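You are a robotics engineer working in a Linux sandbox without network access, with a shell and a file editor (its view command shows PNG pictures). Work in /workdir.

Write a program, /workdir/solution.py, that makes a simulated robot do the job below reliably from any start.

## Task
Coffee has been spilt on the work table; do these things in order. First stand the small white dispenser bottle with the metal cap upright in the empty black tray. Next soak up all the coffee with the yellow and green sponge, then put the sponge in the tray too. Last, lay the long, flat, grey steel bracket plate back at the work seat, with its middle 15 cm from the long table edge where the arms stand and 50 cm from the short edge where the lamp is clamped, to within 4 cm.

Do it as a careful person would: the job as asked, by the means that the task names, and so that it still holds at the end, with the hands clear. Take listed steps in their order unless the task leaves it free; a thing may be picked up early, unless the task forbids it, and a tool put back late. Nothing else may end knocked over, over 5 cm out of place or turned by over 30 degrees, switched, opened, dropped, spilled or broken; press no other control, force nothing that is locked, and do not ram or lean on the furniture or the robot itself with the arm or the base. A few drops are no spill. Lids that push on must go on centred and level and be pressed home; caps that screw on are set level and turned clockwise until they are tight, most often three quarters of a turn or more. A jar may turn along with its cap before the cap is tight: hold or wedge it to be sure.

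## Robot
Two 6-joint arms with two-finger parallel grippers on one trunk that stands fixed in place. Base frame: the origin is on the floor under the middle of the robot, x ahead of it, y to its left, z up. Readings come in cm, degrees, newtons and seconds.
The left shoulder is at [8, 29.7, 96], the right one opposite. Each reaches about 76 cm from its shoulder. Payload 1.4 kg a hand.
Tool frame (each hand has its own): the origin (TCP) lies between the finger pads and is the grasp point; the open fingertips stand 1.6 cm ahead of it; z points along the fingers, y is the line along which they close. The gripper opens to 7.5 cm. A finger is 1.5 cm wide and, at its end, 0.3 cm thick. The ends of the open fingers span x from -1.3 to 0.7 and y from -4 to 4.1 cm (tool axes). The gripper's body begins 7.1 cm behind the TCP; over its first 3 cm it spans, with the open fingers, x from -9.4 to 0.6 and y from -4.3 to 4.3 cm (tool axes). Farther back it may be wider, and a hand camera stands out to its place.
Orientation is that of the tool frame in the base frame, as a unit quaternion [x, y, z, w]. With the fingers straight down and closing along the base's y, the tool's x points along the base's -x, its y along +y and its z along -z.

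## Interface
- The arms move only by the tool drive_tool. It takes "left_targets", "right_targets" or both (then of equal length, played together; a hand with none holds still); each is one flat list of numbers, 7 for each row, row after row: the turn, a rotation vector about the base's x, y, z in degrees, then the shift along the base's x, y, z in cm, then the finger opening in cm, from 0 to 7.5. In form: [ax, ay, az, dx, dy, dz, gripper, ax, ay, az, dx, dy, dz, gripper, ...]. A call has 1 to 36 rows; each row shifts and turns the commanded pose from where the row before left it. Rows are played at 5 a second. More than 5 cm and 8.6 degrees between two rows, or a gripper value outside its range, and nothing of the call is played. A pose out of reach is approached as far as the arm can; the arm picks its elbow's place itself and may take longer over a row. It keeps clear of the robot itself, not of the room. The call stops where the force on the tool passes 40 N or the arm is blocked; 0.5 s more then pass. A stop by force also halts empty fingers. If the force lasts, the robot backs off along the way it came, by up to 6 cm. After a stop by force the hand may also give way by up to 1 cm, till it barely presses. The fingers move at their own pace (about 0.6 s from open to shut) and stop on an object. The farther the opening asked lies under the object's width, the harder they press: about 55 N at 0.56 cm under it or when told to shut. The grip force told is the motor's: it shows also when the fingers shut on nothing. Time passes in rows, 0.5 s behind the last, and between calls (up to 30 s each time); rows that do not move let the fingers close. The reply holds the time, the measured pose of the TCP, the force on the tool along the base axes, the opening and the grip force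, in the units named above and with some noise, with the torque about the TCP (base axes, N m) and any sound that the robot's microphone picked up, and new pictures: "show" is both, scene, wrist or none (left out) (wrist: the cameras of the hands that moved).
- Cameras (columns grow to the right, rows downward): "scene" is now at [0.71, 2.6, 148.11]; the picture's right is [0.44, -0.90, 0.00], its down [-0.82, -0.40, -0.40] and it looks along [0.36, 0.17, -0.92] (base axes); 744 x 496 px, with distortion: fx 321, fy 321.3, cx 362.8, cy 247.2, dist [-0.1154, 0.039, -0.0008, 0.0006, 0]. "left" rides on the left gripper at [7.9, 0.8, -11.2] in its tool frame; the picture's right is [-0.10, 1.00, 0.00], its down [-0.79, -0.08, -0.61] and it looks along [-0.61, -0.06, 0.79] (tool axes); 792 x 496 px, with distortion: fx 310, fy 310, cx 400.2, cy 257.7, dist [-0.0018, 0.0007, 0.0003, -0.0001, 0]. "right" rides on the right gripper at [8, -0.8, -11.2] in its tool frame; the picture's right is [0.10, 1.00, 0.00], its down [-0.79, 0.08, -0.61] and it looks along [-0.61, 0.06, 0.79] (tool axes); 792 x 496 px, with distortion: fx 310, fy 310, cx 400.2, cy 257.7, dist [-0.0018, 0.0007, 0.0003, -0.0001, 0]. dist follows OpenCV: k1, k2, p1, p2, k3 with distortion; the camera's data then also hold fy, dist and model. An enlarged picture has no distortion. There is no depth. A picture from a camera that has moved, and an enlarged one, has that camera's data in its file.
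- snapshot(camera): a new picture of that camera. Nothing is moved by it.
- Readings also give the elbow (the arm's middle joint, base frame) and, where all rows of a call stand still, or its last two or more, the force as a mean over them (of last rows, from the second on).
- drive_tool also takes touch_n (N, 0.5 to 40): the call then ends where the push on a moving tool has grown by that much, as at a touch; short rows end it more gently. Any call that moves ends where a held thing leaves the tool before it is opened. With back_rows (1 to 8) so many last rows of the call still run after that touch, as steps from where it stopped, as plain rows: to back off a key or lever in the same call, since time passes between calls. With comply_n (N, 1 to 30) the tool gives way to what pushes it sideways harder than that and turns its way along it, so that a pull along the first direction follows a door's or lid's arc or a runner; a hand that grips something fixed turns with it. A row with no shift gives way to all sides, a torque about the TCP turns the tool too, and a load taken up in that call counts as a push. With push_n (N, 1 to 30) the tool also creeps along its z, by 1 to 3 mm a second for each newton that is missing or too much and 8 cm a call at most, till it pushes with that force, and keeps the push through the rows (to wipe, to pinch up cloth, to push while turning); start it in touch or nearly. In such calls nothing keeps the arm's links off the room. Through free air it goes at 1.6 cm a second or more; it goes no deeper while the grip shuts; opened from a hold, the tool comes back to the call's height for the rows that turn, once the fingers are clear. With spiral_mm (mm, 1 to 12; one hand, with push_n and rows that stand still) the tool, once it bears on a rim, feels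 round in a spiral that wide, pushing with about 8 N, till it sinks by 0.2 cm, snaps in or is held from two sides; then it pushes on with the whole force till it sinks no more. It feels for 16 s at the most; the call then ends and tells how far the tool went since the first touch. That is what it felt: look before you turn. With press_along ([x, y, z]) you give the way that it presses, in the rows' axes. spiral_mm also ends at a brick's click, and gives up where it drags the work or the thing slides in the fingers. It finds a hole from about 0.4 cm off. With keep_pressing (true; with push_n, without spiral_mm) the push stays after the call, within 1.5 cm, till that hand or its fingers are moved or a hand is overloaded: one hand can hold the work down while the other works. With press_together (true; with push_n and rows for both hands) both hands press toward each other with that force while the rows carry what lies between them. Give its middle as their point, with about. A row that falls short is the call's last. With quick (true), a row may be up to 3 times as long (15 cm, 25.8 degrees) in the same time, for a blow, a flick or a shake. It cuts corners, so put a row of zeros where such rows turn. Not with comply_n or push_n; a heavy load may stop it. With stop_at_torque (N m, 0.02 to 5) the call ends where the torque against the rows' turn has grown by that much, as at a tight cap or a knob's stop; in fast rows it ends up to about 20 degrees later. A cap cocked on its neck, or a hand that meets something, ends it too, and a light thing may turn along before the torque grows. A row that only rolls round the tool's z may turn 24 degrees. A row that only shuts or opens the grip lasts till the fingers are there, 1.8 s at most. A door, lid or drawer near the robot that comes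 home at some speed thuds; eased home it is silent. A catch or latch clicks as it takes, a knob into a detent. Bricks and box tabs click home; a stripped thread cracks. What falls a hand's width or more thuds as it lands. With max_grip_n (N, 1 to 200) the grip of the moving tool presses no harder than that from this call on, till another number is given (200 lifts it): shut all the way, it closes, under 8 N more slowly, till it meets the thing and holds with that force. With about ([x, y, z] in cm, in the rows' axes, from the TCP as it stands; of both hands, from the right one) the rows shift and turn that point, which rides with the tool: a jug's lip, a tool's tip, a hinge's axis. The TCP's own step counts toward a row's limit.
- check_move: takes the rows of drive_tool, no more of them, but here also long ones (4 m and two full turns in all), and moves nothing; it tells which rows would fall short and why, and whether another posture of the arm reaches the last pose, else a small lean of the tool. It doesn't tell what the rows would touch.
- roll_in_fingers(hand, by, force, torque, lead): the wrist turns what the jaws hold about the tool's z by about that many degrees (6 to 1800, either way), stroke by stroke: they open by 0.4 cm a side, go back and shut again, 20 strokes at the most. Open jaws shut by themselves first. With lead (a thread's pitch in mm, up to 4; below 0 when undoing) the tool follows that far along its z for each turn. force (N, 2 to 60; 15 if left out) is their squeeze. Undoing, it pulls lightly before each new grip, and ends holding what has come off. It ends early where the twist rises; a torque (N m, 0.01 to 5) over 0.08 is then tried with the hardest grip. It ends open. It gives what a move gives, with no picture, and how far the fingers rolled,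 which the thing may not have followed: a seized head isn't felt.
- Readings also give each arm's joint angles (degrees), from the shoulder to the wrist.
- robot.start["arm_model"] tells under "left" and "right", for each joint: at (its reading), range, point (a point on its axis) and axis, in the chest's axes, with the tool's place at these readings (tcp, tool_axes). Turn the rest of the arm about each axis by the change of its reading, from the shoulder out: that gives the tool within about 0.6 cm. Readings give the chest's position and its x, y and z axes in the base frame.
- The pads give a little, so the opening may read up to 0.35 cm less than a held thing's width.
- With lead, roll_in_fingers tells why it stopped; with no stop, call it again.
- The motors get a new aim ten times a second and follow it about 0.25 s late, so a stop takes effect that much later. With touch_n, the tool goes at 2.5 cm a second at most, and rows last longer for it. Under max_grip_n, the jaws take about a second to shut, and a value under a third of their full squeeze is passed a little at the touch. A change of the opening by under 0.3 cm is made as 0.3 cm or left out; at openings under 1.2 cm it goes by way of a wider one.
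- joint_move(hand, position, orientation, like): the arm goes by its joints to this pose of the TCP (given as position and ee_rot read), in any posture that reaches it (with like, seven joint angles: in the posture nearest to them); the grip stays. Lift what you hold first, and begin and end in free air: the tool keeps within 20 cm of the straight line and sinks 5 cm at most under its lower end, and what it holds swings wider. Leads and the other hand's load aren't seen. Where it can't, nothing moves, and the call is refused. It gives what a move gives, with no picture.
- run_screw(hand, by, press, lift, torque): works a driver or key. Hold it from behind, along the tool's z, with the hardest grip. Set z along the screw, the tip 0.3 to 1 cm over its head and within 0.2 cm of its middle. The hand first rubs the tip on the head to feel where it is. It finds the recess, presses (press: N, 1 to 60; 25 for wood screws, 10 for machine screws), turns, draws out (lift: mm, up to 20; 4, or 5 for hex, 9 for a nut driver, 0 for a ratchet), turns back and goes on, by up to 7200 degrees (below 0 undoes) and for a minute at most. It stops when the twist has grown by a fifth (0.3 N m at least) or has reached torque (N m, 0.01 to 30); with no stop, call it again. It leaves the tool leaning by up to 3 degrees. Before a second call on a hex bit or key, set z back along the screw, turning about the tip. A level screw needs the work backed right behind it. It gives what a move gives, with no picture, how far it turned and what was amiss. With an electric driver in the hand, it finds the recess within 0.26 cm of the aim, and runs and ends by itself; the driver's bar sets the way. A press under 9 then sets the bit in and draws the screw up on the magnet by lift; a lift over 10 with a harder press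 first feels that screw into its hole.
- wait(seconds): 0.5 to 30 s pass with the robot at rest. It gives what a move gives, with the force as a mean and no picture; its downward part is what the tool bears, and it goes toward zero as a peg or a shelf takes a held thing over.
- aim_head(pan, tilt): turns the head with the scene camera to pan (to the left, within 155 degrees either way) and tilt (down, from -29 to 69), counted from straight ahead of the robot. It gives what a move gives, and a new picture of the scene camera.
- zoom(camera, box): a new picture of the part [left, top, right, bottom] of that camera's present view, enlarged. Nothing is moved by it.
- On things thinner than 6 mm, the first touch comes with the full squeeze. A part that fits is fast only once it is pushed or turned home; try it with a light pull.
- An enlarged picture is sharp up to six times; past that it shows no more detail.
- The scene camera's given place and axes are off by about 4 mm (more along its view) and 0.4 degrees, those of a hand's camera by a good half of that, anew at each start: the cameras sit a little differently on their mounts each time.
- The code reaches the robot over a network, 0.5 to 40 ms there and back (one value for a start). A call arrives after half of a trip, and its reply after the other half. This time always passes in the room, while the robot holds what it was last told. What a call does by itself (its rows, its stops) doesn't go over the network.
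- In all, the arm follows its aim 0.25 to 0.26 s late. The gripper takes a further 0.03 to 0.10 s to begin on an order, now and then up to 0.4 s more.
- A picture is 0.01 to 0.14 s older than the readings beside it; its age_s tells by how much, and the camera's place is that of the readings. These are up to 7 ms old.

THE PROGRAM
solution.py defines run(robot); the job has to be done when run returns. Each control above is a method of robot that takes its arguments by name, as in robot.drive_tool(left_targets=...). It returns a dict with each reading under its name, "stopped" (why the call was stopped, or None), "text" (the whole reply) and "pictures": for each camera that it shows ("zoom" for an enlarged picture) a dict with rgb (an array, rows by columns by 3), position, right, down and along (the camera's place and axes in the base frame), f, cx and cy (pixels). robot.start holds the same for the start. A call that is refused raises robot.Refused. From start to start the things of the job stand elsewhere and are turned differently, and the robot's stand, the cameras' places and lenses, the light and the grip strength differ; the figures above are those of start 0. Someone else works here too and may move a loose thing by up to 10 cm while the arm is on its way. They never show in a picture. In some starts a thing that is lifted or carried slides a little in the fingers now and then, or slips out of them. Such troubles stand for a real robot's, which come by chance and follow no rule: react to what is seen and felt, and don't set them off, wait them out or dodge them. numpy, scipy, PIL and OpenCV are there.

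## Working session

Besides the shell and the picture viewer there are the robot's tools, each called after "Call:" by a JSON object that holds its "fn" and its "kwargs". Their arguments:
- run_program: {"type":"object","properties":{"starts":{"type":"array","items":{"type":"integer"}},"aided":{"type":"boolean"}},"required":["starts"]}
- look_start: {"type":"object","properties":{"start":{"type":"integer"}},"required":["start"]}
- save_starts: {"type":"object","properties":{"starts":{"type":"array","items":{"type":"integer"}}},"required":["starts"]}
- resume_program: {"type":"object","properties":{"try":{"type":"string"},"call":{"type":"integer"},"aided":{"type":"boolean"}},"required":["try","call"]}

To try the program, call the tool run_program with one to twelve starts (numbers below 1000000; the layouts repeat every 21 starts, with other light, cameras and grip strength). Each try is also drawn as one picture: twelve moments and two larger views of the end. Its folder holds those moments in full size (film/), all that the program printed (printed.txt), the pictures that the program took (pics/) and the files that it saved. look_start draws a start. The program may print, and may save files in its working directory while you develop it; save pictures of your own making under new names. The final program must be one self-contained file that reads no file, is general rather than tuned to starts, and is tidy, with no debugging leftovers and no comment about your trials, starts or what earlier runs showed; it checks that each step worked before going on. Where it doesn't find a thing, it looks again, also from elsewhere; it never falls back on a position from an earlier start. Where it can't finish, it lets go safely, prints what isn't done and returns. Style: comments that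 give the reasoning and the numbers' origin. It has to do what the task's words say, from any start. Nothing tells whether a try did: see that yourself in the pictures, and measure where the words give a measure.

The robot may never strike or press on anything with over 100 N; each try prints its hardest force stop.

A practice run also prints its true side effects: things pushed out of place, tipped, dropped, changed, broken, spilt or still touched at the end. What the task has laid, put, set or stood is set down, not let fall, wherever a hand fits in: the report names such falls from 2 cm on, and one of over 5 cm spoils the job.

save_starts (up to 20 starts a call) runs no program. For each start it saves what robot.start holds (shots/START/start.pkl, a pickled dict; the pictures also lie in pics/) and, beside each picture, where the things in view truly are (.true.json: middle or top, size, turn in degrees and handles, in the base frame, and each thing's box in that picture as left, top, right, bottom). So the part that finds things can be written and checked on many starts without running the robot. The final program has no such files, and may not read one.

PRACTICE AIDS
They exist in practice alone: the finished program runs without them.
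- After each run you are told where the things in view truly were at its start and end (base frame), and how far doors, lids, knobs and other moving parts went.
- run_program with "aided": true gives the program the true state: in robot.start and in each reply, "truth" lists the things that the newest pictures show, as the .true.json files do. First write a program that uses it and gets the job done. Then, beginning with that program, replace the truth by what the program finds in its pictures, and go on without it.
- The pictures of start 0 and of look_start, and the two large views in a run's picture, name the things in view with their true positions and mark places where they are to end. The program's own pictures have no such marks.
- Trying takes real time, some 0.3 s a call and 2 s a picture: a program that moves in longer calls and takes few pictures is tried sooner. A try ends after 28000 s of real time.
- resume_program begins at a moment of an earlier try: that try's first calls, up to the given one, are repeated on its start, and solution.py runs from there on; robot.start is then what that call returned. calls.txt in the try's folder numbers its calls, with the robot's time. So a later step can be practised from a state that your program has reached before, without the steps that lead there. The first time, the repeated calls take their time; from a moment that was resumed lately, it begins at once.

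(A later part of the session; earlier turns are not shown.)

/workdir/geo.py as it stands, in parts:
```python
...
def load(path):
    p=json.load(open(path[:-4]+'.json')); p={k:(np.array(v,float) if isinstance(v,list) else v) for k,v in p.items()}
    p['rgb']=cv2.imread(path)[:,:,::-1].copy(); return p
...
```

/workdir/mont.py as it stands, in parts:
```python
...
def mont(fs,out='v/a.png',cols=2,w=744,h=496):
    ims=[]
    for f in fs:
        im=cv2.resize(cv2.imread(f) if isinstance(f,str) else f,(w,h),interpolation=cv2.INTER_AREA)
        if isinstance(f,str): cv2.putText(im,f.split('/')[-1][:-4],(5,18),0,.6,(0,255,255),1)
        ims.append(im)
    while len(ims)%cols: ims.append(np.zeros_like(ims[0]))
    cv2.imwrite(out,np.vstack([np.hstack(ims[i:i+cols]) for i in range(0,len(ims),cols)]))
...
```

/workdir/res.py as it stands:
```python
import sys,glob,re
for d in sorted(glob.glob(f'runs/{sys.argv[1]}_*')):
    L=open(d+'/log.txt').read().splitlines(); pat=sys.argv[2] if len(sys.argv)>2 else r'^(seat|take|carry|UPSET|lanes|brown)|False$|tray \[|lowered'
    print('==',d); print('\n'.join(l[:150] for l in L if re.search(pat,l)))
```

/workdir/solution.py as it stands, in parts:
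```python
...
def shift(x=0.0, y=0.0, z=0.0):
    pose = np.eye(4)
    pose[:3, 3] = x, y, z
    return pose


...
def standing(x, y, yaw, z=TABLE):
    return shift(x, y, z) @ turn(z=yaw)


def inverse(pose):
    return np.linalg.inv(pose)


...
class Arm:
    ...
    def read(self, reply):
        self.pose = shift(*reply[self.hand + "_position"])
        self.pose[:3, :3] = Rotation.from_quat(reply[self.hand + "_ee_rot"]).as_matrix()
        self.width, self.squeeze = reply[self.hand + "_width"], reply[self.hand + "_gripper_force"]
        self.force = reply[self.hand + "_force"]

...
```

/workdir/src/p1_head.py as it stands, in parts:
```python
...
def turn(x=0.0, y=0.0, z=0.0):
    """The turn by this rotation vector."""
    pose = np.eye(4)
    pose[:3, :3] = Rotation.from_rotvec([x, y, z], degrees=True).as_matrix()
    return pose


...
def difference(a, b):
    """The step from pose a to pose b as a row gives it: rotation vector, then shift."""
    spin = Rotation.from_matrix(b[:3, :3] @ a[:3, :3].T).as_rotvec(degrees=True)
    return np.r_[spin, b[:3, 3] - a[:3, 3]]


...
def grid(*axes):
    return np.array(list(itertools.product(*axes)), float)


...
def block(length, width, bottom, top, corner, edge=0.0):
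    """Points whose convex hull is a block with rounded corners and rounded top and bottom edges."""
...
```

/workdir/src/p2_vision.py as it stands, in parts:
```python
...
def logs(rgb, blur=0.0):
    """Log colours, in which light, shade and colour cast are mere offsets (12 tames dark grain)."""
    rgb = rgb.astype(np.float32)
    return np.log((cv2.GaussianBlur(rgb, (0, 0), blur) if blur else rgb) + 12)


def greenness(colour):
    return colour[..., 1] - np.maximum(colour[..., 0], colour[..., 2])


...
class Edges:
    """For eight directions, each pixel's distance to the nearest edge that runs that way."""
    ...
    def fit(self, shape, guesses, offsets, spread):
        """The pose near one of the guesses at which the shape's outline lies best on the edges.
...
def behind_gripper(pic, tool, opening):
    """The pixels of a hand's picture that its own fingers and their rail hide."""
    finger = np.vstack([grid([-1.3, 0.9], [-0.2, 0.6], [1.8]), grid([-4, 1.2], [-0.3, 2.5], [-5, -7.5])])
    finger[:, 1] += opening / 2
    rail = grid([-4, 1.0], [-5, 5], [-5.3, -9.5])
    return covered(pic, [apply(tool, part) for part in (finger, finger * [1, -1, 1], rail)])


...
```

```bash
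cd /workdir && cat src/p5_task.py; cat dev.py; cat sm.sh; cat ed.py
```

```text
# ------------------------------------------------------------------------------------- the job

BEND, PRESS = 3.3, 7.0          # while wiping: the wrist's bend in degrees (3 N of drag), and the most force
TRIES = 8                       # for each step


def level(pose):
    """The pose of a thing that stands on the table, without the tilt and height that it seems to have."""
    return standing(*pose[:2, 3], yaw_of(pose))


class Job:
    def __init__(self, robot):
        self.robot, self.table = robot, Table()
        self.arms = {hand: Arm(robot, hand) for hand in BASES}
        self.head = self.scene = None          # the head's angles, and the scene camera's data there
        self.area = None                       # the part of the table that is searched
        # The arm that holds something, what it holds, and the tool's pose in that thing's frame.
        self.arm = self.held = self.grip = None
        self.skew = None                       # how that thing seemed tilted and raised when it stood level
        self.bias = None                       # where the hand found it, less where the scene camera did
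        self.sweeps = 0                        # how often all of the spill has been wiped over

    # ----------------------------------------------------------------------------- moving about

    def travel(self, arm, goal):
        laden = arm is self.arm
        way = self.table.way(arm.hand, arm.goal, goal, *((self.held, self.grip) if laden else ()))
        if way is None:
            raise Upset("the %s hand has no free way" % arm.hand)
        if laden:
            arm.glide(*way)
        else:
            arm.move(*way, pace=3.0)

    def park(self):
        for hand, pose in PARKED.items():
            if length(self.arms[hand].goal, pose) > 0.1:
                self.travel(self.arms[hand], pose)

    # ---------------------------------------------------------------------------------- looking

    def turn_head(self, pan=8, tilt=58):
        """The scene camera's view; by default all of the work area lies in it."""
        if self.head != (pan, tilt):
            self.head, self.scene = (pan, tilt), self.robot.aim_head(pan=pan, tilt=tilt)["pictures"]["scene"]
        return View(self.robot, "scene", self.scene, self.area)

    def table_edge(self, heads, area, axis):
        for head in heads:
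            ends, fall = straight_edge(TopView(self.turn_head(*head).pic, area, 0.25), axis, -1)
            LOG("edge", axis, ends.round(1).tolist(), round(fall, 2))
            if fall > 0.2:
                return ends[:, axis].mean()
        raise Failed("an edge of the table is not to be seen")

    def measure_table(self):
        """Finds the two edges that the work seat is measured from."""
        right, left = self.arms["right"], self.arms["left"]
        # The lamp's place is not known yet. Drawn in along itself first, the arm swings inside it.
        x, y, _ = right.pose[:3, 3] - BASES["right"]
        right.move(outstretched("right", np.degrees(np.arctan2(y, x)), 21), pace=3)
        # The stand may hide the near edge. It shows to the stand's left once the upper arm leans forward.
        left.move(shift(z=95 - left.goal[2, 3]) @ left.goal, outstretched("left", 0, 52, 25), pace=3)
        self.table.near = self.table_edge([(70, 60), (50, 62), (85, 55)], (5, 32, 54, 92), 0)
        self.park()
        self.table.right = self.table_edge([(8, 58), (-15, 58), (-30, 50)], (26, 90, -50, -12), 1)
        self.area = (self.table.near - 2, 78, self.table.right, 52)          # as far as the arms reach
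        LOG("seat", self.table.seat[:2, 3].round(1))

    def viewpoints(self):
        """The scene camera in three directions, then each hand's camera from over the table."""
        for head in ((8, 58), (-12, 52), (25, 52)):
            yield self.turn_head(*head)
        for hand, heading in (("left", -15), ("right", 35)):
            arm = self.arms[hand]
            self.travel(arm, outstretched(hand, heading, 42, 45, 112))
            yield View(self.robot, hand, arm.camera(), self.area)
            self.park()

    def survey(self, needed, others=("tray", "bottle", "sponge", "bracket")):
        """Finds the needed things anew, and the others as far as they are to be seen."""
        self.park()
        missing = list(dict.fromkeys([*needed, *others]))
        for view in self.viewpoints():
            for name in missing[:]:
                found = next((found for found in getattr(view, name)() if found is not None), None)
                if found is None:
                    continue
                missing.remove(name)
                if name == "puddle":
                    self.table.spill = found
                else:
                    self.table.things[name] = level(found)
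                    LOG("found", name, found[:3, 3].round(1), round(yaw_of(found)))
            if not missing:
                return self.park()
        if set(needed) & set(missing):
            raise Failed("not to be found: " + ", ".join(missing))

    def sight(self, arm, name, guess, reach, turns=(-4, 0, 4)):
        """The thing's pose as the hand's camera sees it, in the frame of the readings, or None."""
        view = View(self.robot, arm.hand, arm.camera(), None)
        pic = view.close_up(name, guess, reach + 0.5, apply(arm.pose, grid([-1, 1], [-5, 5], [FINGERTIP])))
        # The camera sits some millimetres off on its mount; the open fingertips show by how much.
        offset = fingertip_offset(pic, arm.pose, arm.width) if arm is not self.arm else None
        if offset is not None:
            arm.offsets.append(offset)
        pic["position"] = pic["position"] - np.median(arm.offsets or 0) * arm.pose[:3, 1]
        pose = view.confirm(name, pic, guess, turns, reach, behind_gripper(pic, arm.pose, arm.width))
        LOG("  sight", offset and round(offset, 2), pose is not None and difference(guess, pose).round(1))
        return pose if pose is not None and length(pose, guess) < reach + 2 else None

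    def tray_stayed(self):
        """Looks past the laden arm whether the tray is still where it was; notes where it is."""
        view, before = self.turn_head(), self.table.things["tray"]
        pic = view.close_up("tray", before, 11)
        hidden = behind_arm(pic, self.arm.hand, self.arm.pose)
        for turns, reach in (((0,), 1), (range(-30, 31, 3), 11)):
            pose = view.confirm("tray", pic, before, turns, reach, hidden)
            if pose is not None:
                LOG("  tray", difference(before, pose).round(1))
                if length(pose, before) < 1:
                    return True
                self.table.things["tray"] = level(pose)
                return False
        raise Upset("the tray is no longer to be seen")

    # ---------------------------------------------------------------------------------- handling

    def close_in(self, arm, name, grip):
        """Brings the open fingers round the thing, checking its place at each step. Returns its pose."""
        def go(pose, back, reach=1.0):
            """The thing's pose as seen from so far back, and how far it lies off the fingers' middle."""
            arm.move(pose @ grip @ shift(z=-back), pace=1.0)
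            arm.settle(0.2 if back <= clear else 0.5)
            pose = self.sight(arm, name, pose, reach)
            if pose is None:
                raise Upset("the %s is no longer where it was" % name)
            LOG("  off", round(back, 1), apply(inverse(arm.pose), (pose @ grip)[:3, 3])[1].round(2))
            return pose, abs(apply(inverse(arm.pose), (pose @ grip)[:3, 3])[1])

        play = (arm.opening - SIZES[name][1]) / 2
        clear = next((back for back in np.arange(0, HOVER, 0.1) if gaps_to(
            [(np.eye(4), SIZES[name])], apply(grip, [[0.7, 0, FINGERTIP - back]]))[0] > 0.8), HOVER)
        pose, _ = go(self.table.things[name], HOVER, 2.5)
        if clear < 5:
            pose, _ = go(pose, clear + 3)
        for _ in range(6):          # centre the fingers while their tips are still clear of it
            pose, off = go(pose, clear)
            if off < play / 4:
                break
        if name != "bracket":
            pose, off = go(pose, clear - 1.4)
            if off > play:
                raise Upset("a fingertip would land on the " + name)
            pose, _ = go(pose, 0.0)
        return pose

    def take(self, name, takes):
        """Grips the thing in the first of these ways and lifts it."""
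        hand, grip = next(takes, (None, None))
        if hand is None:
            raise Failed("no hand has room to take the " + name)
        arm, (wide, narrow, force) = self.arms[hand], HOLD[name]
        arm.opening = wide
        LOG("take", name, arm.hand, round(np.degrees(np.arccos(-grip[2, 2]))))
        self.travel(arm, self.table.things[name] @ grip @ shift(z=-HOVER))
        pose = self.close_in(arm, name, grip)
        if name == "bracket":          # both fingertips have to bear on the table
            arm.lower()
            arm.move(shift(z=-0.4) @ arm.goal)
        LOG("  at", difference(arm.pose, pose @ grip).round(2))
        arm.fingers(narrow, force)
        self.arm, self.held, self.skew = arm, name, inverse(level(pose)) @ pose
        self.grip = inverse(level(pose)) @ arm.pose
        moved = apart(pose, self.table.things[name]) > 1.5
        self.bias = np.zeros(2) if moved else (pose - self.table.things[name])[:2, 3]
        LOG("  bias", self.bias.round(1))
        self.check_hold()
        self.lift()

    def lift(self):
        """Brings what is held to the height at which it is carried."""
        thing = self.arm.goal @ inverse(self.grip)
        self.arm.move(shift(z=LIFT) @ level(thing) @ self.grip, pace=0.7)
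        self.arm.settle(0.5)
        self.check_hold()

    def holds(self):
        """Whether the fingers have the thing as they should."""
        if self.held == "sponge":
            return self.arm.squeeze > 3
        return abs(self.arm.width - SIZES[self.held][1]) < 0.7

    def check_hold(self):
        if not self.holds():
            raise Upset("the %s is not in the fingers" % self.held)

    def note_slide(self):
        """Sees how a rigid thing now sits in the fingers, since it may have slid."""
        if self.held != "sponge":
            arm = self.arm
            pose = self.sight(arm, self.held, arm.pose @ inverse(self.grip) @ self.skew, 2.5, (0,))
            if pose is not None:
                self.grip = self.skew @ inverse(pose) @ arm.pose

    def carry(self, places):
        """Carries what is held to the best of these places, and holds it over that."""
        arm, name = self.arm, self.held
        self.note_slide()
        for _, place in self.table.ranked(arm.hand, name, arm.goal, self.grip, places):
            if self.table.way(arm.hand, arm.goal, shift(z=LIFT) @ place @ self.grip, name, self.grip):
                LOG("carry", name, place[:3, 3].round(1), round(yaw_of(place)))
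                self.travel(arm, shift(z=LIFT) @ place @ self.grip)
                self.check_hold()
                return place
        raise Upset("there is no way to a place for the " + name)

    def set_down(self, place):
        arm = self.arm
        self.note_slide()
        arm.move(shift(z=1.8) @ place @ self.grip, pace=0.7)
        arm.settle(0.3)
        self.table.things[self.held] = place
        self.let_go()

    def put(self):
        """Takes what is held to where it belongs."""
        for _ in range(3):
            place = self.carry(self.table.destinations(self.held))
            if self.held == "bracket" or self.tray_stayed():
                return self.set_down(place)
        raise Upset("the tray does not stay in its place")

    def let_go(self):
        """Lowers the hand until what it may hold is borne, opens it and backs away."""
        arm, name = self.arm, self.held
        if arm.squeeze > 3 and arm.width > 1:
            arm.lower()
            LOG("  lowered", round(arm.pose[2, 3] - self.grip[2, 3], 2))
        arm.fingers(HOLD[name][0])
        self.arm = self.held = self.grip = None
        arm.move(arm.pose @ shift(z=-HOVER), pace=1.0)

    def recover(self):
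        """After an upset: sets down what is still held at a free place, and takes the hands clear."""
        if self.held:
            self.arm.fingers(*HOLD[self.held][1:])          # lets the fingers come to rest
            if self.holds():
                self.lift()
                self.set_down(self.carry(self.table.stops(self.held, self.arm.pose)))
            else:
                self.let_go()
        for arm in self.arms.values():
            for _ in range(3):
                if self.table.room(arm.hand, [arm.pose])[0] < 1:
                    arm.move(arm.pose @ shift(z=-3), pace=1.0)

    # ----------------------------------------------------------------------------------- wiping

    def rub(self, way, times):
        """Wipes along the way and back so many times, and lifts the sponge again."""
        arm, depth = self.arm, 0.2
        self.travel(arm, shift(z=LIFT) @ way[0])
        way = [shift(*self.bias) @ pose for pose in way]
        arm.move(shift(z=1.5) @ way[0], pace=0.7)
        arm.settle(0.3)
        arm.move(way[0], pace=0.7)
        for leg in [way, way[::-1]] * times:
            for pose in (pose for a, b in zip(leg, leg[1:]) for pose in line(a, b, int(length(a, b) / 2.2) + 2)[1:]):
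                arm.move(shift(z=-depth) @ pose, pace=0.8, within=7)
                self.check_hold()
                # The sponge drags as hard as it is pressed. Pressed hard, it would trail its way by
                # many centimetres, so the depth is held where the wrist's bend and the force are small.
                bend = np.linalg.norm(difference(pose, arm.pose)[:2])
                too_deep = max(0.15 * (bend - BEND), 0.08 * (arm.force[2] - PRESS))
                depth = np.clip(depth - np.clip(too_deep, -0.12, 0.5), -1.0, 1.5)
                LOG("  wipe", round(bend, 1), round(depth, 2), arm.force, difference(pose, arm.pose)[3:].round(1))
            for _ in range(3 * (leg is way)):          # at the far end, make up for the trailing
                if apart(arm.pose, way[-1]) > 0.3:
                    arm.move(shift(*0.8 * (way[-1] - arm.pose)[:2, 3]) @ arm.goal, pace=0.8, within=7)
        self.lift()

    def leftovers(self):
        """Holds the sponge aside and returns the points where coffee is still to be seen."""
        view, spill = self.turn_head(), self.table.spill
        cols, rows = np.int32(project(view.pic, spill)).T
        self.carry([(pose, merit) for pose, merit in self.table.stops("sponge", self.table.seat)
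                    if not behind_arm(view.pic, self.arm.hand, shift(z=LIFT) @ pose @ self.grip)[rows, cols].any()
                    and np.linalg.norm(spill - pose[:3, 3], axis=1).min() > 8])
        spots = view.drops(spill)
        return spots[gaps_to(self.table.obstacles("sponge"), spots) > 0.3]          # the bracket has a tan label

    # ------------------------------------------------------------------------------------ steps

    def get_bearings(self):
        """Finds what stays where it is: the table's edges, the lamp and the coffee."""
        self.measure_table()
        self.survey(["lamp", "puddle"], ())
        return True

    def bring(self, name):
        """One go at bringing a thing to its place; says whether it already is there."""
        if self.held != name:
            self.survey([name, "tray"])
            if self.table.in_place(name):
                return True
            self.take(name, self.table.takes(name))
        self.put()
        return False

    def wipe(self):
        """One go at soaking up the coffee; says whether it is gone."""
        self.survey(["sponge", "tray"])
        self.take("sponge", self.table.wiping_takes())
        hand = self.arm.hand
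        while self.sweeps < 2:          # the first leaves a film that is too pale to see
            way, share = self.table.lanes(hand, self.grip)
            if way is None:
                raise Upset("there is no room to wipe")
            LOG("lanes", len(way), round(share, 3), round(yaw_of(way[0] @ inverse(self.grip))))
            self.rub(way, 1)
            self.sweeps += 1
        for pad in (0.0, -0.3, -0.7, -1.0):          # ever closer to what the lanes swerved round
            spots = self.leftovers()
            LOG("brown", len(spots), spots[::max(len(spots) // 3, 1), :2].round(1).tolist())
            if not len(spots):
                return True
            while len(spots):
                near = np.linalg.norm(spots - spots[0], axis=1) < 4
                way = self.table.dab(hand, self.grip, spots[near], pad, yaw_of(self.arm.goal @ inverse(self.grip)))
                if way:
                    LOG("dab", (way[-1] @ inverse(self.grip))[:2, 3].round(1), round(yaw_of(way[-1] @ inverse(self.grip))), (way[0] - way[-1])[:2, 3].round(1))
                    self.rub(way, 2)
                spots = spots[~near]
        if len(self.leftovers()) * DROP_CELL ** 2 > 1.5:          # cm²: more than a few drops
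            raise Upset("some coffee is left")
        return True

    def check(self):
        """One go at righting whatever has left its place since; says whether all is in place."""
        self.survey(["tray", *HOLD])
        wrong = [name for name in HOLD if not self.table.in_place(name)]
        if wrong:
            self.bring(wrong[0])
        return not wrong

    def repeat(self, step):
        """Does a step until it finds itself done."""
        upset = False
        for _ in range(TRIES):
            try:
                if upset:
                    self.recover()
                    upset = False
                if step():
                    return
            except Upset as reason:
                print("Beginning the step again:", reason)
                LOG("UPSET", reason)
                upset = True
        raise Failed("it went wrong too often")

    def give_up(self):
        """Sets down what is held, if need be right where it is, and takes the hands clear."""
        for action in (self.recover, lambda: self.held and self.let_go(), self.park):
            try:
                action()
            except (Upset, self.robot.Refused) as reason:
                print("While letting go:", reason)


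def run(robot):
    job = Job(robot)
    steps = {"finding the work seat, the lamp and the coffee": job.get_bearings,
             "standing the bottle in the tray": lambda: job.bring("bottle"),
             "soaking up the coffee": job.wipe,
             "putting the sponge in the tray": lambda: job.bring("sponge"),
             "laying the bracket at the work seat": lambda: job.bring("bracket"),
             "checking that all has stayed in place": job.check}
    for number, step in enumerate(steps.values()):
        try:
            job.repeat(step)
        except (Failed, robot.Refused) as reason:
            job.give_up()
            print("Stopped: %s. Not done: %s." % (reason, "; ".join(list(steps)[number:])))
            return
    print("The job is done.")


# ---- development only
np.set_printoptions(suppress=True, linewidth=200)
_log = open("log.txt", "w")
def LOG(*a): print(*a, file=_log, flush=True)
_play = Arm.play
def _logged(self, steps, **options):
    try:
        _play(self, steps, **options)
    finally:
        LOG("    .", self.hand[0], len(steps), self.pose[:3, 3].round(1), difference(self.goal, self.pose).round(1), self.width, self.force)
        if "out of reach" in self.reply["text"]: LOG("SHORT", self.reply["text"][self.reply["text"].index("out of reach"):][:300].split("\n")[0])
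_read = Arm.read
def _read2(self, reply):
    _read(self, reply); self.reply = reply
Arm.play, Arm.read = _logged, _read2
#!/bin/sh
python3 res.py $1 "${2:-^(take|UPSET|lanes|brown|SHORT|dab)|False$}" | sed 's/^SHORT.*/SHORT/; s/  */ /g' | cut -c1-90 | uniq | awk '{printf "%s | ", $0} END{print ""}' | sed 's/== runs\//\n/g'
def sub(f,a,b):
    s=open(f).read(); assert s.count(a)==1,(f,a,s.count(a)); open(f,'w').write(s.replace(a,b))
def between(f,a,b,new):
    s=open(f).read(); i=s.index(a); j=s.index(b,i) if b else len(s); open(f,'w').write(s[:i]+new+s[j:])
H,V,A,P,T=('src/%s.py'%n for n in ('p1_head','p2_vision','p3_arm','p4_plan','p5_task'))
```

```bash
cd /workdir && cat geo.py mont.py res.py; ls runs; ls runs/016_start48 ; ls runs/016_start48/pics | tail -60 | tr '\n' ' '; grep -n -v '^    \.' runs/016_start48/log.txt | grep -v wipe | sed -n 60,130p
```

```text
import numpy as np, cv2, json, pickle
def load(path):
    p=json.load(open(path[:-4]+'.json')); p={k:(np.array(v,float) if isinstance(v,list) else v) for k,v in p.items()}
    p['rgb']=cv2.imread(path)[:,:,::-1].copy(); return p
def ray(p,u,v):
    K=np.array([[p['f'],0,p['cx']],[0,p.get('fy',p['f']),p['cy']],[0,0,1.]])
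    x,y=cv2.undistortPointsIter(np.array([[[u,v]]],float),K,np.array(p.get('dist',np.zeros(5)),float),None,None,(3,50,1e-9))[0,0]
    return x*p['right']+y*p['down']+p['along']
def hit(p,u,v,val,ax=2):
    d=ray(p,u,v); return p['position']+d*(val-p['position'][ax])/d[ax]
def tri(obs):
    A=np.zeros((3,3));b=np.zeros(3)
    for p,u,v in obs:
        d=ray(p,u,v); d/=np.linalg.norm(d); M=np.eye(3)-np.outer(d,d); A+=M;b+=M@p['position']
    return np.linalg.solve(A,b)
def truth(s):
    T={}
    for c in ['scene','left','right']:
        for t in json.load(open(f'shots/{s}/pics/000_{c}.true.json'))['things']: T[t['name']]=t
    return T
import cv2,sys,glob,numpy as np
def mont(fs,out='v/a.png',cols=2,w=744,h=496):
    ims=[]
    for f in fs:
        im=cv2.resize(cv2.imread(f) if isinstance(f,str) else f,(w,h),interpolation=cv2.INTER_AREA)
        if isinstance(f,str): cv2.putText(im,f.split('/')[-1][:-4],(5,18),0,.6,(0,255,255),1)
        ims.append(im)
    while len(ims)%cols: ims.append(np.zeros_like(ims[0]))
    cv2.imwrite(out,np.vstack([np.hstack(ims[i:i+cols]) for i in range(0,len(ims),cols)]))
if __name__=='__main__':
    run=glob.glob(f'runs/{sys.argv[1]}_*')[0]; cols=int(sys.argv[2]); w=int(sys.argv[3])
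    fs=[sorted(glob.glob(f'{run}/pics/{a}*.png'))[0] for a in sys.argv[4:]]
    mont(fs,cols=cols,w=w,h=w*2//3)
import sys,glob,re
for d in sorted(glob.glob(f'runs/{sys.argv[1]}_*')):
    L=open(d+'/log.txt').read().splitlines(); pat=sys.argv[2] if len(sys.argv)>2 else r'^(seat|take|carry|UPSET|lanes|brown)|False$|tray \[|lowered'
    print('==',d); print('\n'.join(l[:150] for l in L if re.search(pat,l)))
003_start0
004_start0
005_start1
006_start4
007_start4
008_start0
008_start10
008_start11
008_start12
008_start13
008_start2
008_start3
008_start5
008_start6
008_start7
008_start8
008_start9
009_start0
010_start0
011_start18
011_start3
011_start4
012_start3
013_start18
013_start3
013_start4
014_start18
014_start4
014_start7
015_start15
015_start18
015_start5
015_start7
016_start48
016_start52
016_start53
016_start54
016_start56
016_start62
calls.txt
film
film.png
log.txt
pics
printed.txt
solution.py
328_zoom.json 328_zoom.png 330_zoom.json 330_zoom.png 333_zoom.json 333_zoom.png 335_zoom.json 335_zoom.png 336_zoom.json 336_zoom.png 337_zoom.json 337_zoom.png 338_zoom.json 338_zoom.png 342_zoom.json 342_zoom.png 344_zoom.json 344_zoom.png 348_zoom.json 348_zoom.png 350_zoom.json 350_zoom.png 352_zoom.json 352_zoom.png 356_zoom.json 356_zoom.png 357_zoom.json 357_zoom.png 358_zoom.json 358_zoom.png 359_zoom.json 359_zoom.png 363_zoom.json 363_zoom.png 366_zoom.json 366_zoom.png 369_zoom.json 369_zoom.png 371_zoom.json 371_zoom.png 372_zoom.json 372_zoom.png 373_zoom.json 373_zoom.png 374_zoom.json 374_zoom.png 377_zoom.json 377_zoom.png 380_zoom.json 380_zoom.png 382_zoom.json 382_zoom.png 384_zoom.json 384_zoom.png 388_zoom.json 388_zoom.png 392_zoom.json 392_zoom.png 395_zoom.json 395_zoom.png 98:  fit sponge left 0.79
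99:  sight 0.08 [ 0.2 -1.3 -0.3  0.  -0.1  0.2]
100:  off 4.4 -0.0
104:  fit sponge left 0.67
105:  sight 0.12 [-0.   5.   2.5 -0.4  0.1 -0.4]
106:  off 3.0 0.2
109:  fit sponge left 0.7
110:  sight None [ 0.8 -1.2  1.   0.4  0.4  0.1]
111:  off 0.0 0.2
112:  at [ 0.76 -1.3   1.25  0.35  0.37  0.03]
114:  bias [-0.3  0.6]
117:lanes 27 1.0 -105
251:lanes 27 1.0 -105
371:carry sponge [44.8 16.  75. ] -90
378:tint [0.   0.17 0.28 0.31]
379:brown 0 []
380:carry sponge [38.8  4.  75. ] -90
385:  fit tray scene 0.65
386:  tray [-0.1  0.3 -0.2 -0.1 -0.1 -0.2]
394:  lowered 75.42
398:  fit sponge scene 0.96
399:found sponge [39.2  3.3 75.4] 95
400:  fit tray scene 0.88
401:found tray [59.  -8.5 74.9] 88
402:  fit bottle scene 0.86
403:found bottle [ 59.2 -14.1  75.7] 87
404:found bracket [ 36.7 -11.5  75.6] -53
405:take sponge right 30
409:  fit sponge right 0.95
410:  sight -0.31 [ 1.  -0.8  2.1 -0.1  0.6  0.3]
411:  off 9.0 0.26
413:  fit sponge right 0.88
414:  sight -0.29 [-0.1 -0.   0.2  0.  -0.   0. ]
415:  off 6.9 0.12
419:  fit sponge right 0.76
420:  sight -0.26 [-7.4 -2.1 -2.3  0.3 -0.6 -0.4]
421:UPSET the sponge is no longer where it was
423:  fit sponge scene 0.96
424:found sponge [39.2  3.3 75.4] 95
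425:  fit tray scene 0.87
426:found tray [59.  -8.5 74.9] 88
427:  fit bottle scene 0.86
428:found bottle [ 59.2 -14.2  75.7] -3
429:found bracket [ 36.7 -11.5  75.7] -53
430:take sponge right 30
433:  fit sponge right 0.94
434:  sight -0.29 [ 1.  -0.7  2.  -0.1  0.6  0.3]
435:  off 9.0 0.5
437:  fit sponge right 0.87
438:  sight -0.31 [ 0.1 -0.3 -0.1  0.  -0.   0. ]
439:  off 6.9 0.49
447:  fit sponge right 0.74
448:  sight -0.3 [-7.3 -2.5 -2.3  0.3 -0.4 -0.4]
449:UPSET the sponge is no longer where it was
451:  fit sponge scene 0.96
452:found sponge [39.2  3.3 75.4] 95
453:  fit tray scene 0.88
454:found tray [59.  -8.5 74.9] 88
455:  fit bottle scene 0.86
456:found bottle [ 59.2 -14.1  75.7] -3
457:found bracket [ 36.7 -11.5  75.6] -53
458:take sponge right 30
462:  fit sponge right 0.95
463:  sight -0.29 [ 1.  -0.6  2.2 -0.1  0.6  0.3]
464:  off 9.0 -0.06
466:  fit sponge right 0.89
467:  sight -0.3 [ 0.1 -0.3  0.1 -0.   0.1  0. ]
468:  off 6.9 -0.01
472:  fit sponge right 0.79
473:  sight -0.26 [-7.6 -2.1 -1.9  0.2 -0.5 -0.5]
474:UPSET the sponge is no longer where it was
```

```bash
cd /workdir && head -12 runs/016_start48/calls.txt | cut -c1-200; grep -n zoom runs/016_start48/calls.txt | tail -5 | cut -c1-200; cat runs/016_start48/pics/395_zoom.json; ls runs/016_start48/pics | head; nproc; free -g | head -2
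```

```text
1 1.8 s drive_tool
2 4.9 s drive_tool
3 6.9 s aim_head
4 7.9 s drive_tool
5 11.0 s drive_tool
6 12.8 s aim_head
7 12.8 s zoom
8 13.2 s zoom
9 13.3 s zoom
10 14.5 s zoom
11 15.1 s zoom
12 20.5 s drive_tool
343:343 405.9 s zoom
345:345 407.3 s zoom
349:349 409.9 s zoom
353:353 412.7 s zoom
356:356 414.9 s zoom
{"position": [41.0, -7.97, 84.67], "right": [-0.98, -0.1873, -0.0676], "down": [-0.1512, 0.4786, 0.8649], "along": [-0.1297, 0.8578, -0.4974], "f": 639.8, "cx": 371.4, "cy": 404.7, "age_s": 0.076}000_left.json
000_left.png
000_right.json
000_right.png
000_scene.json
000_scene.png
003_scene.json
003_scene.png
006_scene.json
006_scene.png
2
               total        used        free      shared  buff/cache   available
Mem:               3           0           3           0           0           3
```

```bash
cd /workdir && python3 - <<'E'
import glob,re,numpy as np
np.set_printoptions(suppress=True,linewidth=200,precision=2)
R={}
for d in sorted(glob.glob('runs/01[3-6]_*')):
    name=None;k=0
    for l in open(d+'/log.txt'):
        if l.startswith('take'): name=l.split()[1];k=0
        if l.startswith('  at'): name=None
        if l.startswith('  sight') and name:
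            m=re.search(r'\[(.*)\]',l)
            if m: R.setdefault((name,min(k,1)),[]).append([float(x) for x in m[1].split()])
            else: print(d,name,k,'none')
            k+=1
for key,v in sorted(R.items()):
    v=np.abs(v); print(key,len(v)); print(np.percentile(v,[50,80,95,100],axis=0))
E
```

```text
runs/013_start4 bottle 0 none
runs/014_start7 bottle 0 none
runs/016_start48 sponge 6 none
runs/016_start52 bottle 0 none
runs/016_start54 bottle 0 none
runs/016_start62 bottle 4 none
runs/016_start62 bottle 7 none
('bottle', 0) 22
[[1.55 1.95 1.8  1.05 0.8  0.3 ]
 [2.54 5.76 2.74 1.6  1.3  0.56]
 [2.79 6.78 3.59 1.7  1.4  0.88]
 [3.   6.9  3.7  1.9  1.6  1.  ]]
('bottle', 1) 75
[[0.3  0.5  1.3  0.1  0.1  0.1 ]
 [1.02 2.08 3.8  0.5  0.3  0.2 ]
 [1.63 3.96 4.56 1.03 0.5  0.9 ]
 [2.8  5.6  4.9  1.7  0.6  2.1 ]]
('bracket', 0) 15
[[1.3  1.   1.2  0.4  0.6  0.3 ]
 [2.88 2.32 2.38 0.82 1.46 0.64]
 [4.73 2.93 2.95 0.9  3.   0.8 ]
 [4.8  3.7  3.3  0.9  3.   0.8 ]]
('bracket', 1) 30
[[0.15 0.1  0.1  0.1  0.1  0.1 ]
 [0.2  0.3  0.22 0.2  0.12 0.1 ]
 [0.35 0.4  0.4  0.35 0.3  0.1 ]
 [0.4  0.5  0.4  0.4  0.3  0.2 ]]
('sponge', 0) 26
[[1.   0.8  1.35 0.2  0.6  0.3 ]
 [1.6  2.1  2.1  0.4  0.7  0.6 ]
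 [2.92 3.2  2.2  0.88 1.3  0.9 ]
 [3.3  4.1  2.3  1.2  1.7  1.1 ]]
('sponge', 1) 109
[[0.2  0.2  0.2  0.1  0.1  0.  ]
 [0.94 1.08 0.88 0.2  0.2  0.2 ]
 [6.88 2.16 2.22 0.3  0.56 0.56]
 [7.6  5.2  3.7  1.1  1.6  0.8 ]]
```

```bash
cd /workdir && cat > sights.py <<'E'
"""Offline replay of the hands' sights. seqs() -> list of (run, name, first guess, [(pic, tool, opening, file)])."""
import glob,re,json,pickle,numpy as np
from geo import load
import solution as S
def campose(p):
    m=np.eye(4); m[:3,0],m[:3,1],m[:3,2],m[:3,3]=p['right'],p['down'],p['along'],p['position']; return m
st=pickle.load(open('shots/0/start.pkl','rb'))
MOUNT={}
for h in ('left','right'):
    t=S.shift(*st[h+'_position']); t[:3,:3]=S.Rotation.from_quat(st[h+'_ee_rot']).as_matrix()
    MOUNT[h]=S.inverse(t)@campose(st['pictures'][h])
def seqs(pat):
    out=[]
    for d in sorted(glob.glob(f'runs/{pat}_*')):
        fs=[f for f in sorted(glob.glob(d+'/pics/*_zoom.json'),key=lambda f:int(f.split('/')[-1].split('_')[0])) if json.load(open(f))['position'][2]<125]
        L=open(d+'/log.txt').read().splitlines()
        n=sum(l.startswith('  sight') for l in L)
        if n!=len(fs): print('skip',d,n,len(fs)); continue
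        found={};cur=None;k=0
        for l in L:
            m=re.match(r'found (\w+) \[(.*)\] (-?\d+)',l)
            if m: x,y,_=map(float,m[2].split()); found[m[1]]=S.standing(x,y,float(m[3]))
            if l.startswith('take'):
                _,name,hand,*_=l.split(); cur=(d,name,hand,found[name],[]); out.append(cur)
            if l.startswith(('  at','UPSET')): cur=None
            if l.startswith('  sight'):
                if cur: cur[4].append(fs[k][:-5]+'.png')
                k+=1
    return [s for s in out if s[4]]
def get(f,hand):
    p=load(f); return p, campose(p)@S.inverse(MOUNT[hand])
E
python3 - <<'E'
from sights import *
q=seqs('01[3-6]')
for s in q: print(s[0],s[1],s[2],[f.split('/')[-1][:3] for f in s[4]])
E
ls log.txt
```

```text
skip runs/016_start52 18 37
skip runs/016_start53 16 58
runs/013_start18 bottle left ['016', '023', '026', '033']
runs/013_start18 sponge left ['075', '077', '084', '090', '095']
runs/013_start3 bottle right ['020', '024', '028', '032']
runs/013_start3 sponge left ['076', '079', '083', '085', '090']
runs/013_start3 sponge left ['133', '136', '138', '140', '142']
runs/013_start3 bracket left ['268', '273', '275']
runs/013_start4 bottle right ['022']
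runs/013_start4 bottle left ['037', '041', '043', '046', '050']
runs/013_start4 sponge left ['108', '112', '115', '117', '119', '124']
runs/014_start18 bottle left ['016', '025', '028', '030']
runs/014_start18 sponge left ['072', '074', '079', '081', '084']
runs/014_start18 bracket left ['351', '353', '359']
runs/014_start4 bottle right ['017', '021', '027', '030']
runs/014_start4 sponge left ['066', '068', '071', '074', '077']
runs/014_start4 bracket left ['284', '286', '295']
runs/014_start4 bracket left ['312', '314', '320']
runs/014_start4 bracket left ['338', '341', '345']
runs/014_start7 bottle right ['015']
runs/014_start7 bottle right ['025', '028', '033', '038']
runs/014_start7 sponge left ['074', '076', '079', '082', '084', '087']
runs/014_start7 sponge left ['158', '160', '162', '164', '169', '173']
runs/014_start7 bracket left ['351', '354', '356']
runs/015_start15 bottle left ['018', '026', '029', '033', '037']
runs/015_start15 sponge left ['085', '088', '092', '095', '097', '101']
runs/015_start15 bracket left ['358', '360', '368']
runs/015_start18 bottle left ['016', '019', '021', '025']
runs/015_start18 sponge left ['067', '069', '073', '077', '085', '092']
runs/015_start18 bracket left ['328', '330', '335']
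runs/015_start5 bottle right ['016', '021', '025', '029']
runs/015_start5 sponge left ['081', '084', '086', '089', '091', '094', '098']
runs/015_start5 sponge left ['317', '319', '322', '325', '328']
runs/015_start5 bracket right ['368', '370', '373']
runs/015_start7 bottle right ['015', '018', '021', '024']
runs/015_start7 sponge right ['072', '075', '084', '088', '092', '097', '106']
runs/015_start7 bracket left ['314', '317', '319']
runs/016_start48 bottle right ['015', '018', '020', '024']
runs/016_start48 sponge left ['063', '065', '070', '073', '078', '081']
runs/016_start48 sponge right ['276', '278', '282']
runs/016_start48 sponge right ['291', '293', '302']
runs/016_start48 sponge right ['311', '314', '318']
runs/016_start48 sponge right ['328', '330', '333']
runs/016_start48 sponge right ['342', '344', '348', '350', '352']
runs/016_start48 sponge right ['363', '366', '369']
runs/016_start48 sponge right ['377', '380', '382', '384', '388', '392', '395']
runs/016_start54 bottle right ['017']
runs/016_start54 bottle right ['028', '031', '034', '039']
runs/016_start54 sponge left ['079', '081', '084', '092', '094', '099', '102']
runs/016_start54 bracket left ['304', '307', '311']
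runs/016_start56 bottle right ['016', '020', '026', '029']
runs/016_start56 sponge left ['080', '083', '087', '093', '098', '100']
runs/016_start56 bracket right ['318', '320', '324']
runs/016_start62 bottle right ['017', '020', '028', '032', '041']
runs/016_start62 bottle right ['056', '061', '070', '078', '087']
runs/016_start62 bottle right ['103', '106', '110', '119', '128']
runs/016_start62 bottle right ['142', '145', '151', '159', '168', '177', '186', '188']
runs/016_start62 bottle right ['201', '204', '207', '210', '216']
runs/016_start62 bottle right ['230', '238', '246', '252', '256']
runs/016_start62 bottle right ['270', '278', '282', '290']
runs/016_start62 sponge left ['327', '329', '333', '335', '337']
runs/016_start62 bracket right ['538', '540', '543']
log.txt
```

```bash
cd /workdir && python3 - <<'E'
from sights import *
import cv2
from mont import mont
ims=[]
for f in ['runs/016_start48/pics/278_zoom.png','runs/016_start48/pics/282_zoom.png','runs/016_start48/pics/395_zoom.png']:
    p,tool=get(f,'right')
    rgb=p['rgb'].astype(np.float32)
    grey = rgb[(rgb.max(-1) < 1.4 * rgb.min(-1)) & (rgb.max(-1) < 250)]
    cast = grey.mean(0) / grey.mean(); print(cast)
    c=S.logs(rgb/cast,1.0); g=S.greenness(c)
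    g2=c[...,1]-0.5*(c[...,0]+c[...,2])
    ims+= [p['rgb'][:,:,::-1].copy(), cv2.applyColorMap(np.uint8(np.clip((g+0.1)/0.4,0,1)*255),cv2.COLORMAP_JET)]
mont(ims,cols=2,w=744,h=500)
E
```

```text
[1.0333192  1.02693    0.94008064]
[1.0337831 1.030253  0.9361574]
[1.0551556  1.0270939  0.91773504]
```

View /workdir/v/a.png

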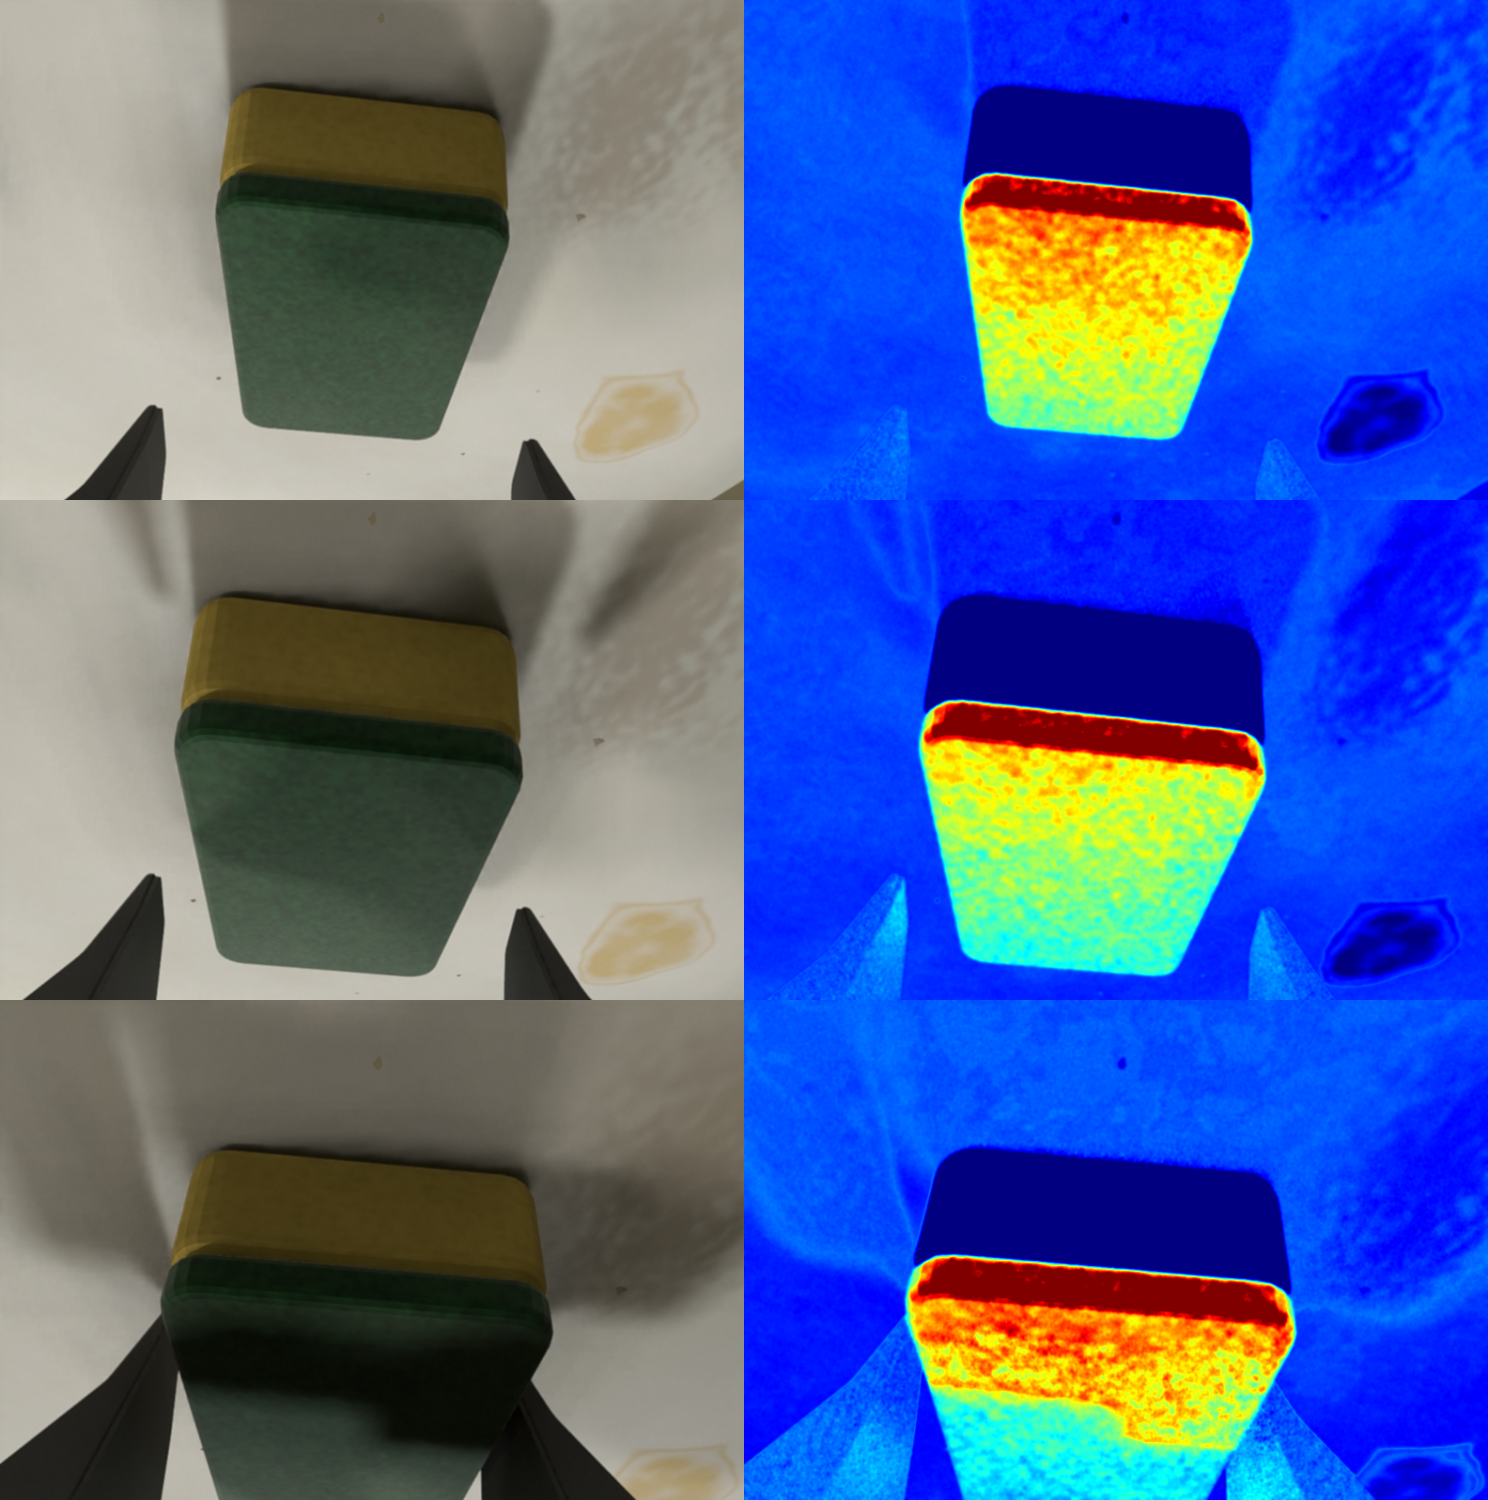

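```bash
cd /workdir && cat > t_sight.py <<'E'
import sys
from sights import *
np.set_printoptions(suppress=True,linewidth=200,precision=2)
def replay(name,shape,edges,first,later,verbose=False,pat='01[3-6]',heights=((-0.6,0,0.6),(-0.6,0,0.6))):
    D=[];U=[];F=[];END=[]
    for d,n,hand,guess,fs in seqs(pat):
        if n!=name or len(fs)<3: continue
        g=guess
        for k,f in enumerate(fs):
            p,tool=get(f,hand); reach=2.5 if k==0 else 1
            steps=np.arange(-reach,reach+.01,.25)
            pose,sup=edges(p,S.behind_gripper(p,tool,7.5)).fit(shape,[g@S.turn(z=b) for b in (-4,0,4)],S.grid(steps,steps,heights[min(k,1)]),np.array(first if k==0 else later))
            df=S.difference(g,pose)
            if verbose or (k and (abs(df[3:]).max()>0.6 or abs(df[:3]).max()>2.5)) or sup<0.65: print('  ',f[5:],k,round(sup,2),df.round(1))
            (D if k else F).append(abs(df)); U.append(sup)
            if sup>0.5: g=pose
    print('first',np.percentile(F,[50,90,100],axis=0)); print('later',np.percentile(D,[50,90,100],axis=0)); print('support',np.percentile(U,[0,5,20,50]))
E
python3 - <<'E'
from t_sight import *
import time
t=time.time()
G=S.block(9.5, 6.5, 2.6, 3.2, 0.9, 0.2)
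print('colour edges, green only')
replay('sponge',[G],lambda p,h:S.Edges(p,S.logs(p['rgb'],1.2),0.03,h),[3,3,4,1,1,.7],[1,1,4,1,1,.3])
print(time.time()-t)
print('colour edges, both')
replay('sponge',[G,S.block(9.4,6.4,0,2.7,0.9,0.2)],lambda p,h:S.Edges(p,S.logs(p['rgb'],1.2),0.03,h),[3,3,4,1,1,.7],[1,1,4,1,1,.3])
E
```

```text
colour edges, green only
skip runs/016_start52 18 37
skip runs/016_start53 16 58
first [[1.07 0.99 1.34 0.25 0.48 0.48]
 [1.6  2.58 2.32 0.66 1.21 0.81]
 [3.45 3.47 2.46 1.05 2.03 0.95]]
later [[0.08 0.06 0.12 0.05 0.04 0.05]
 [0.22 0.22 0.39 0.18 0.16 0.1 ]
 [0.69 0.63 1.77 0.29 0.34 0.15]]
support [0.85 0.9  0.94 0.97]
27.47952103614807
colour edges, both
skip runs/016_start52 18 37
skip runs/016_start53 16 58
first [[0.8  1.15 1.36 0.25 0.39 0.53]
 [2.29 2.86 2.24 0.67 1.22 0.84]
 [4.02 4.65 2.54 1.03 1.51 0.97]]
later [[0.12 0.07 0.18 0.06 0.06 0.03]
 [0.32 0.31 0.73 0.19 0.17 0.11]
 [1.21 1.08 1.7  0.53 0.38 0.56]]
support [0.77 0.79 0.84 0.89]
```

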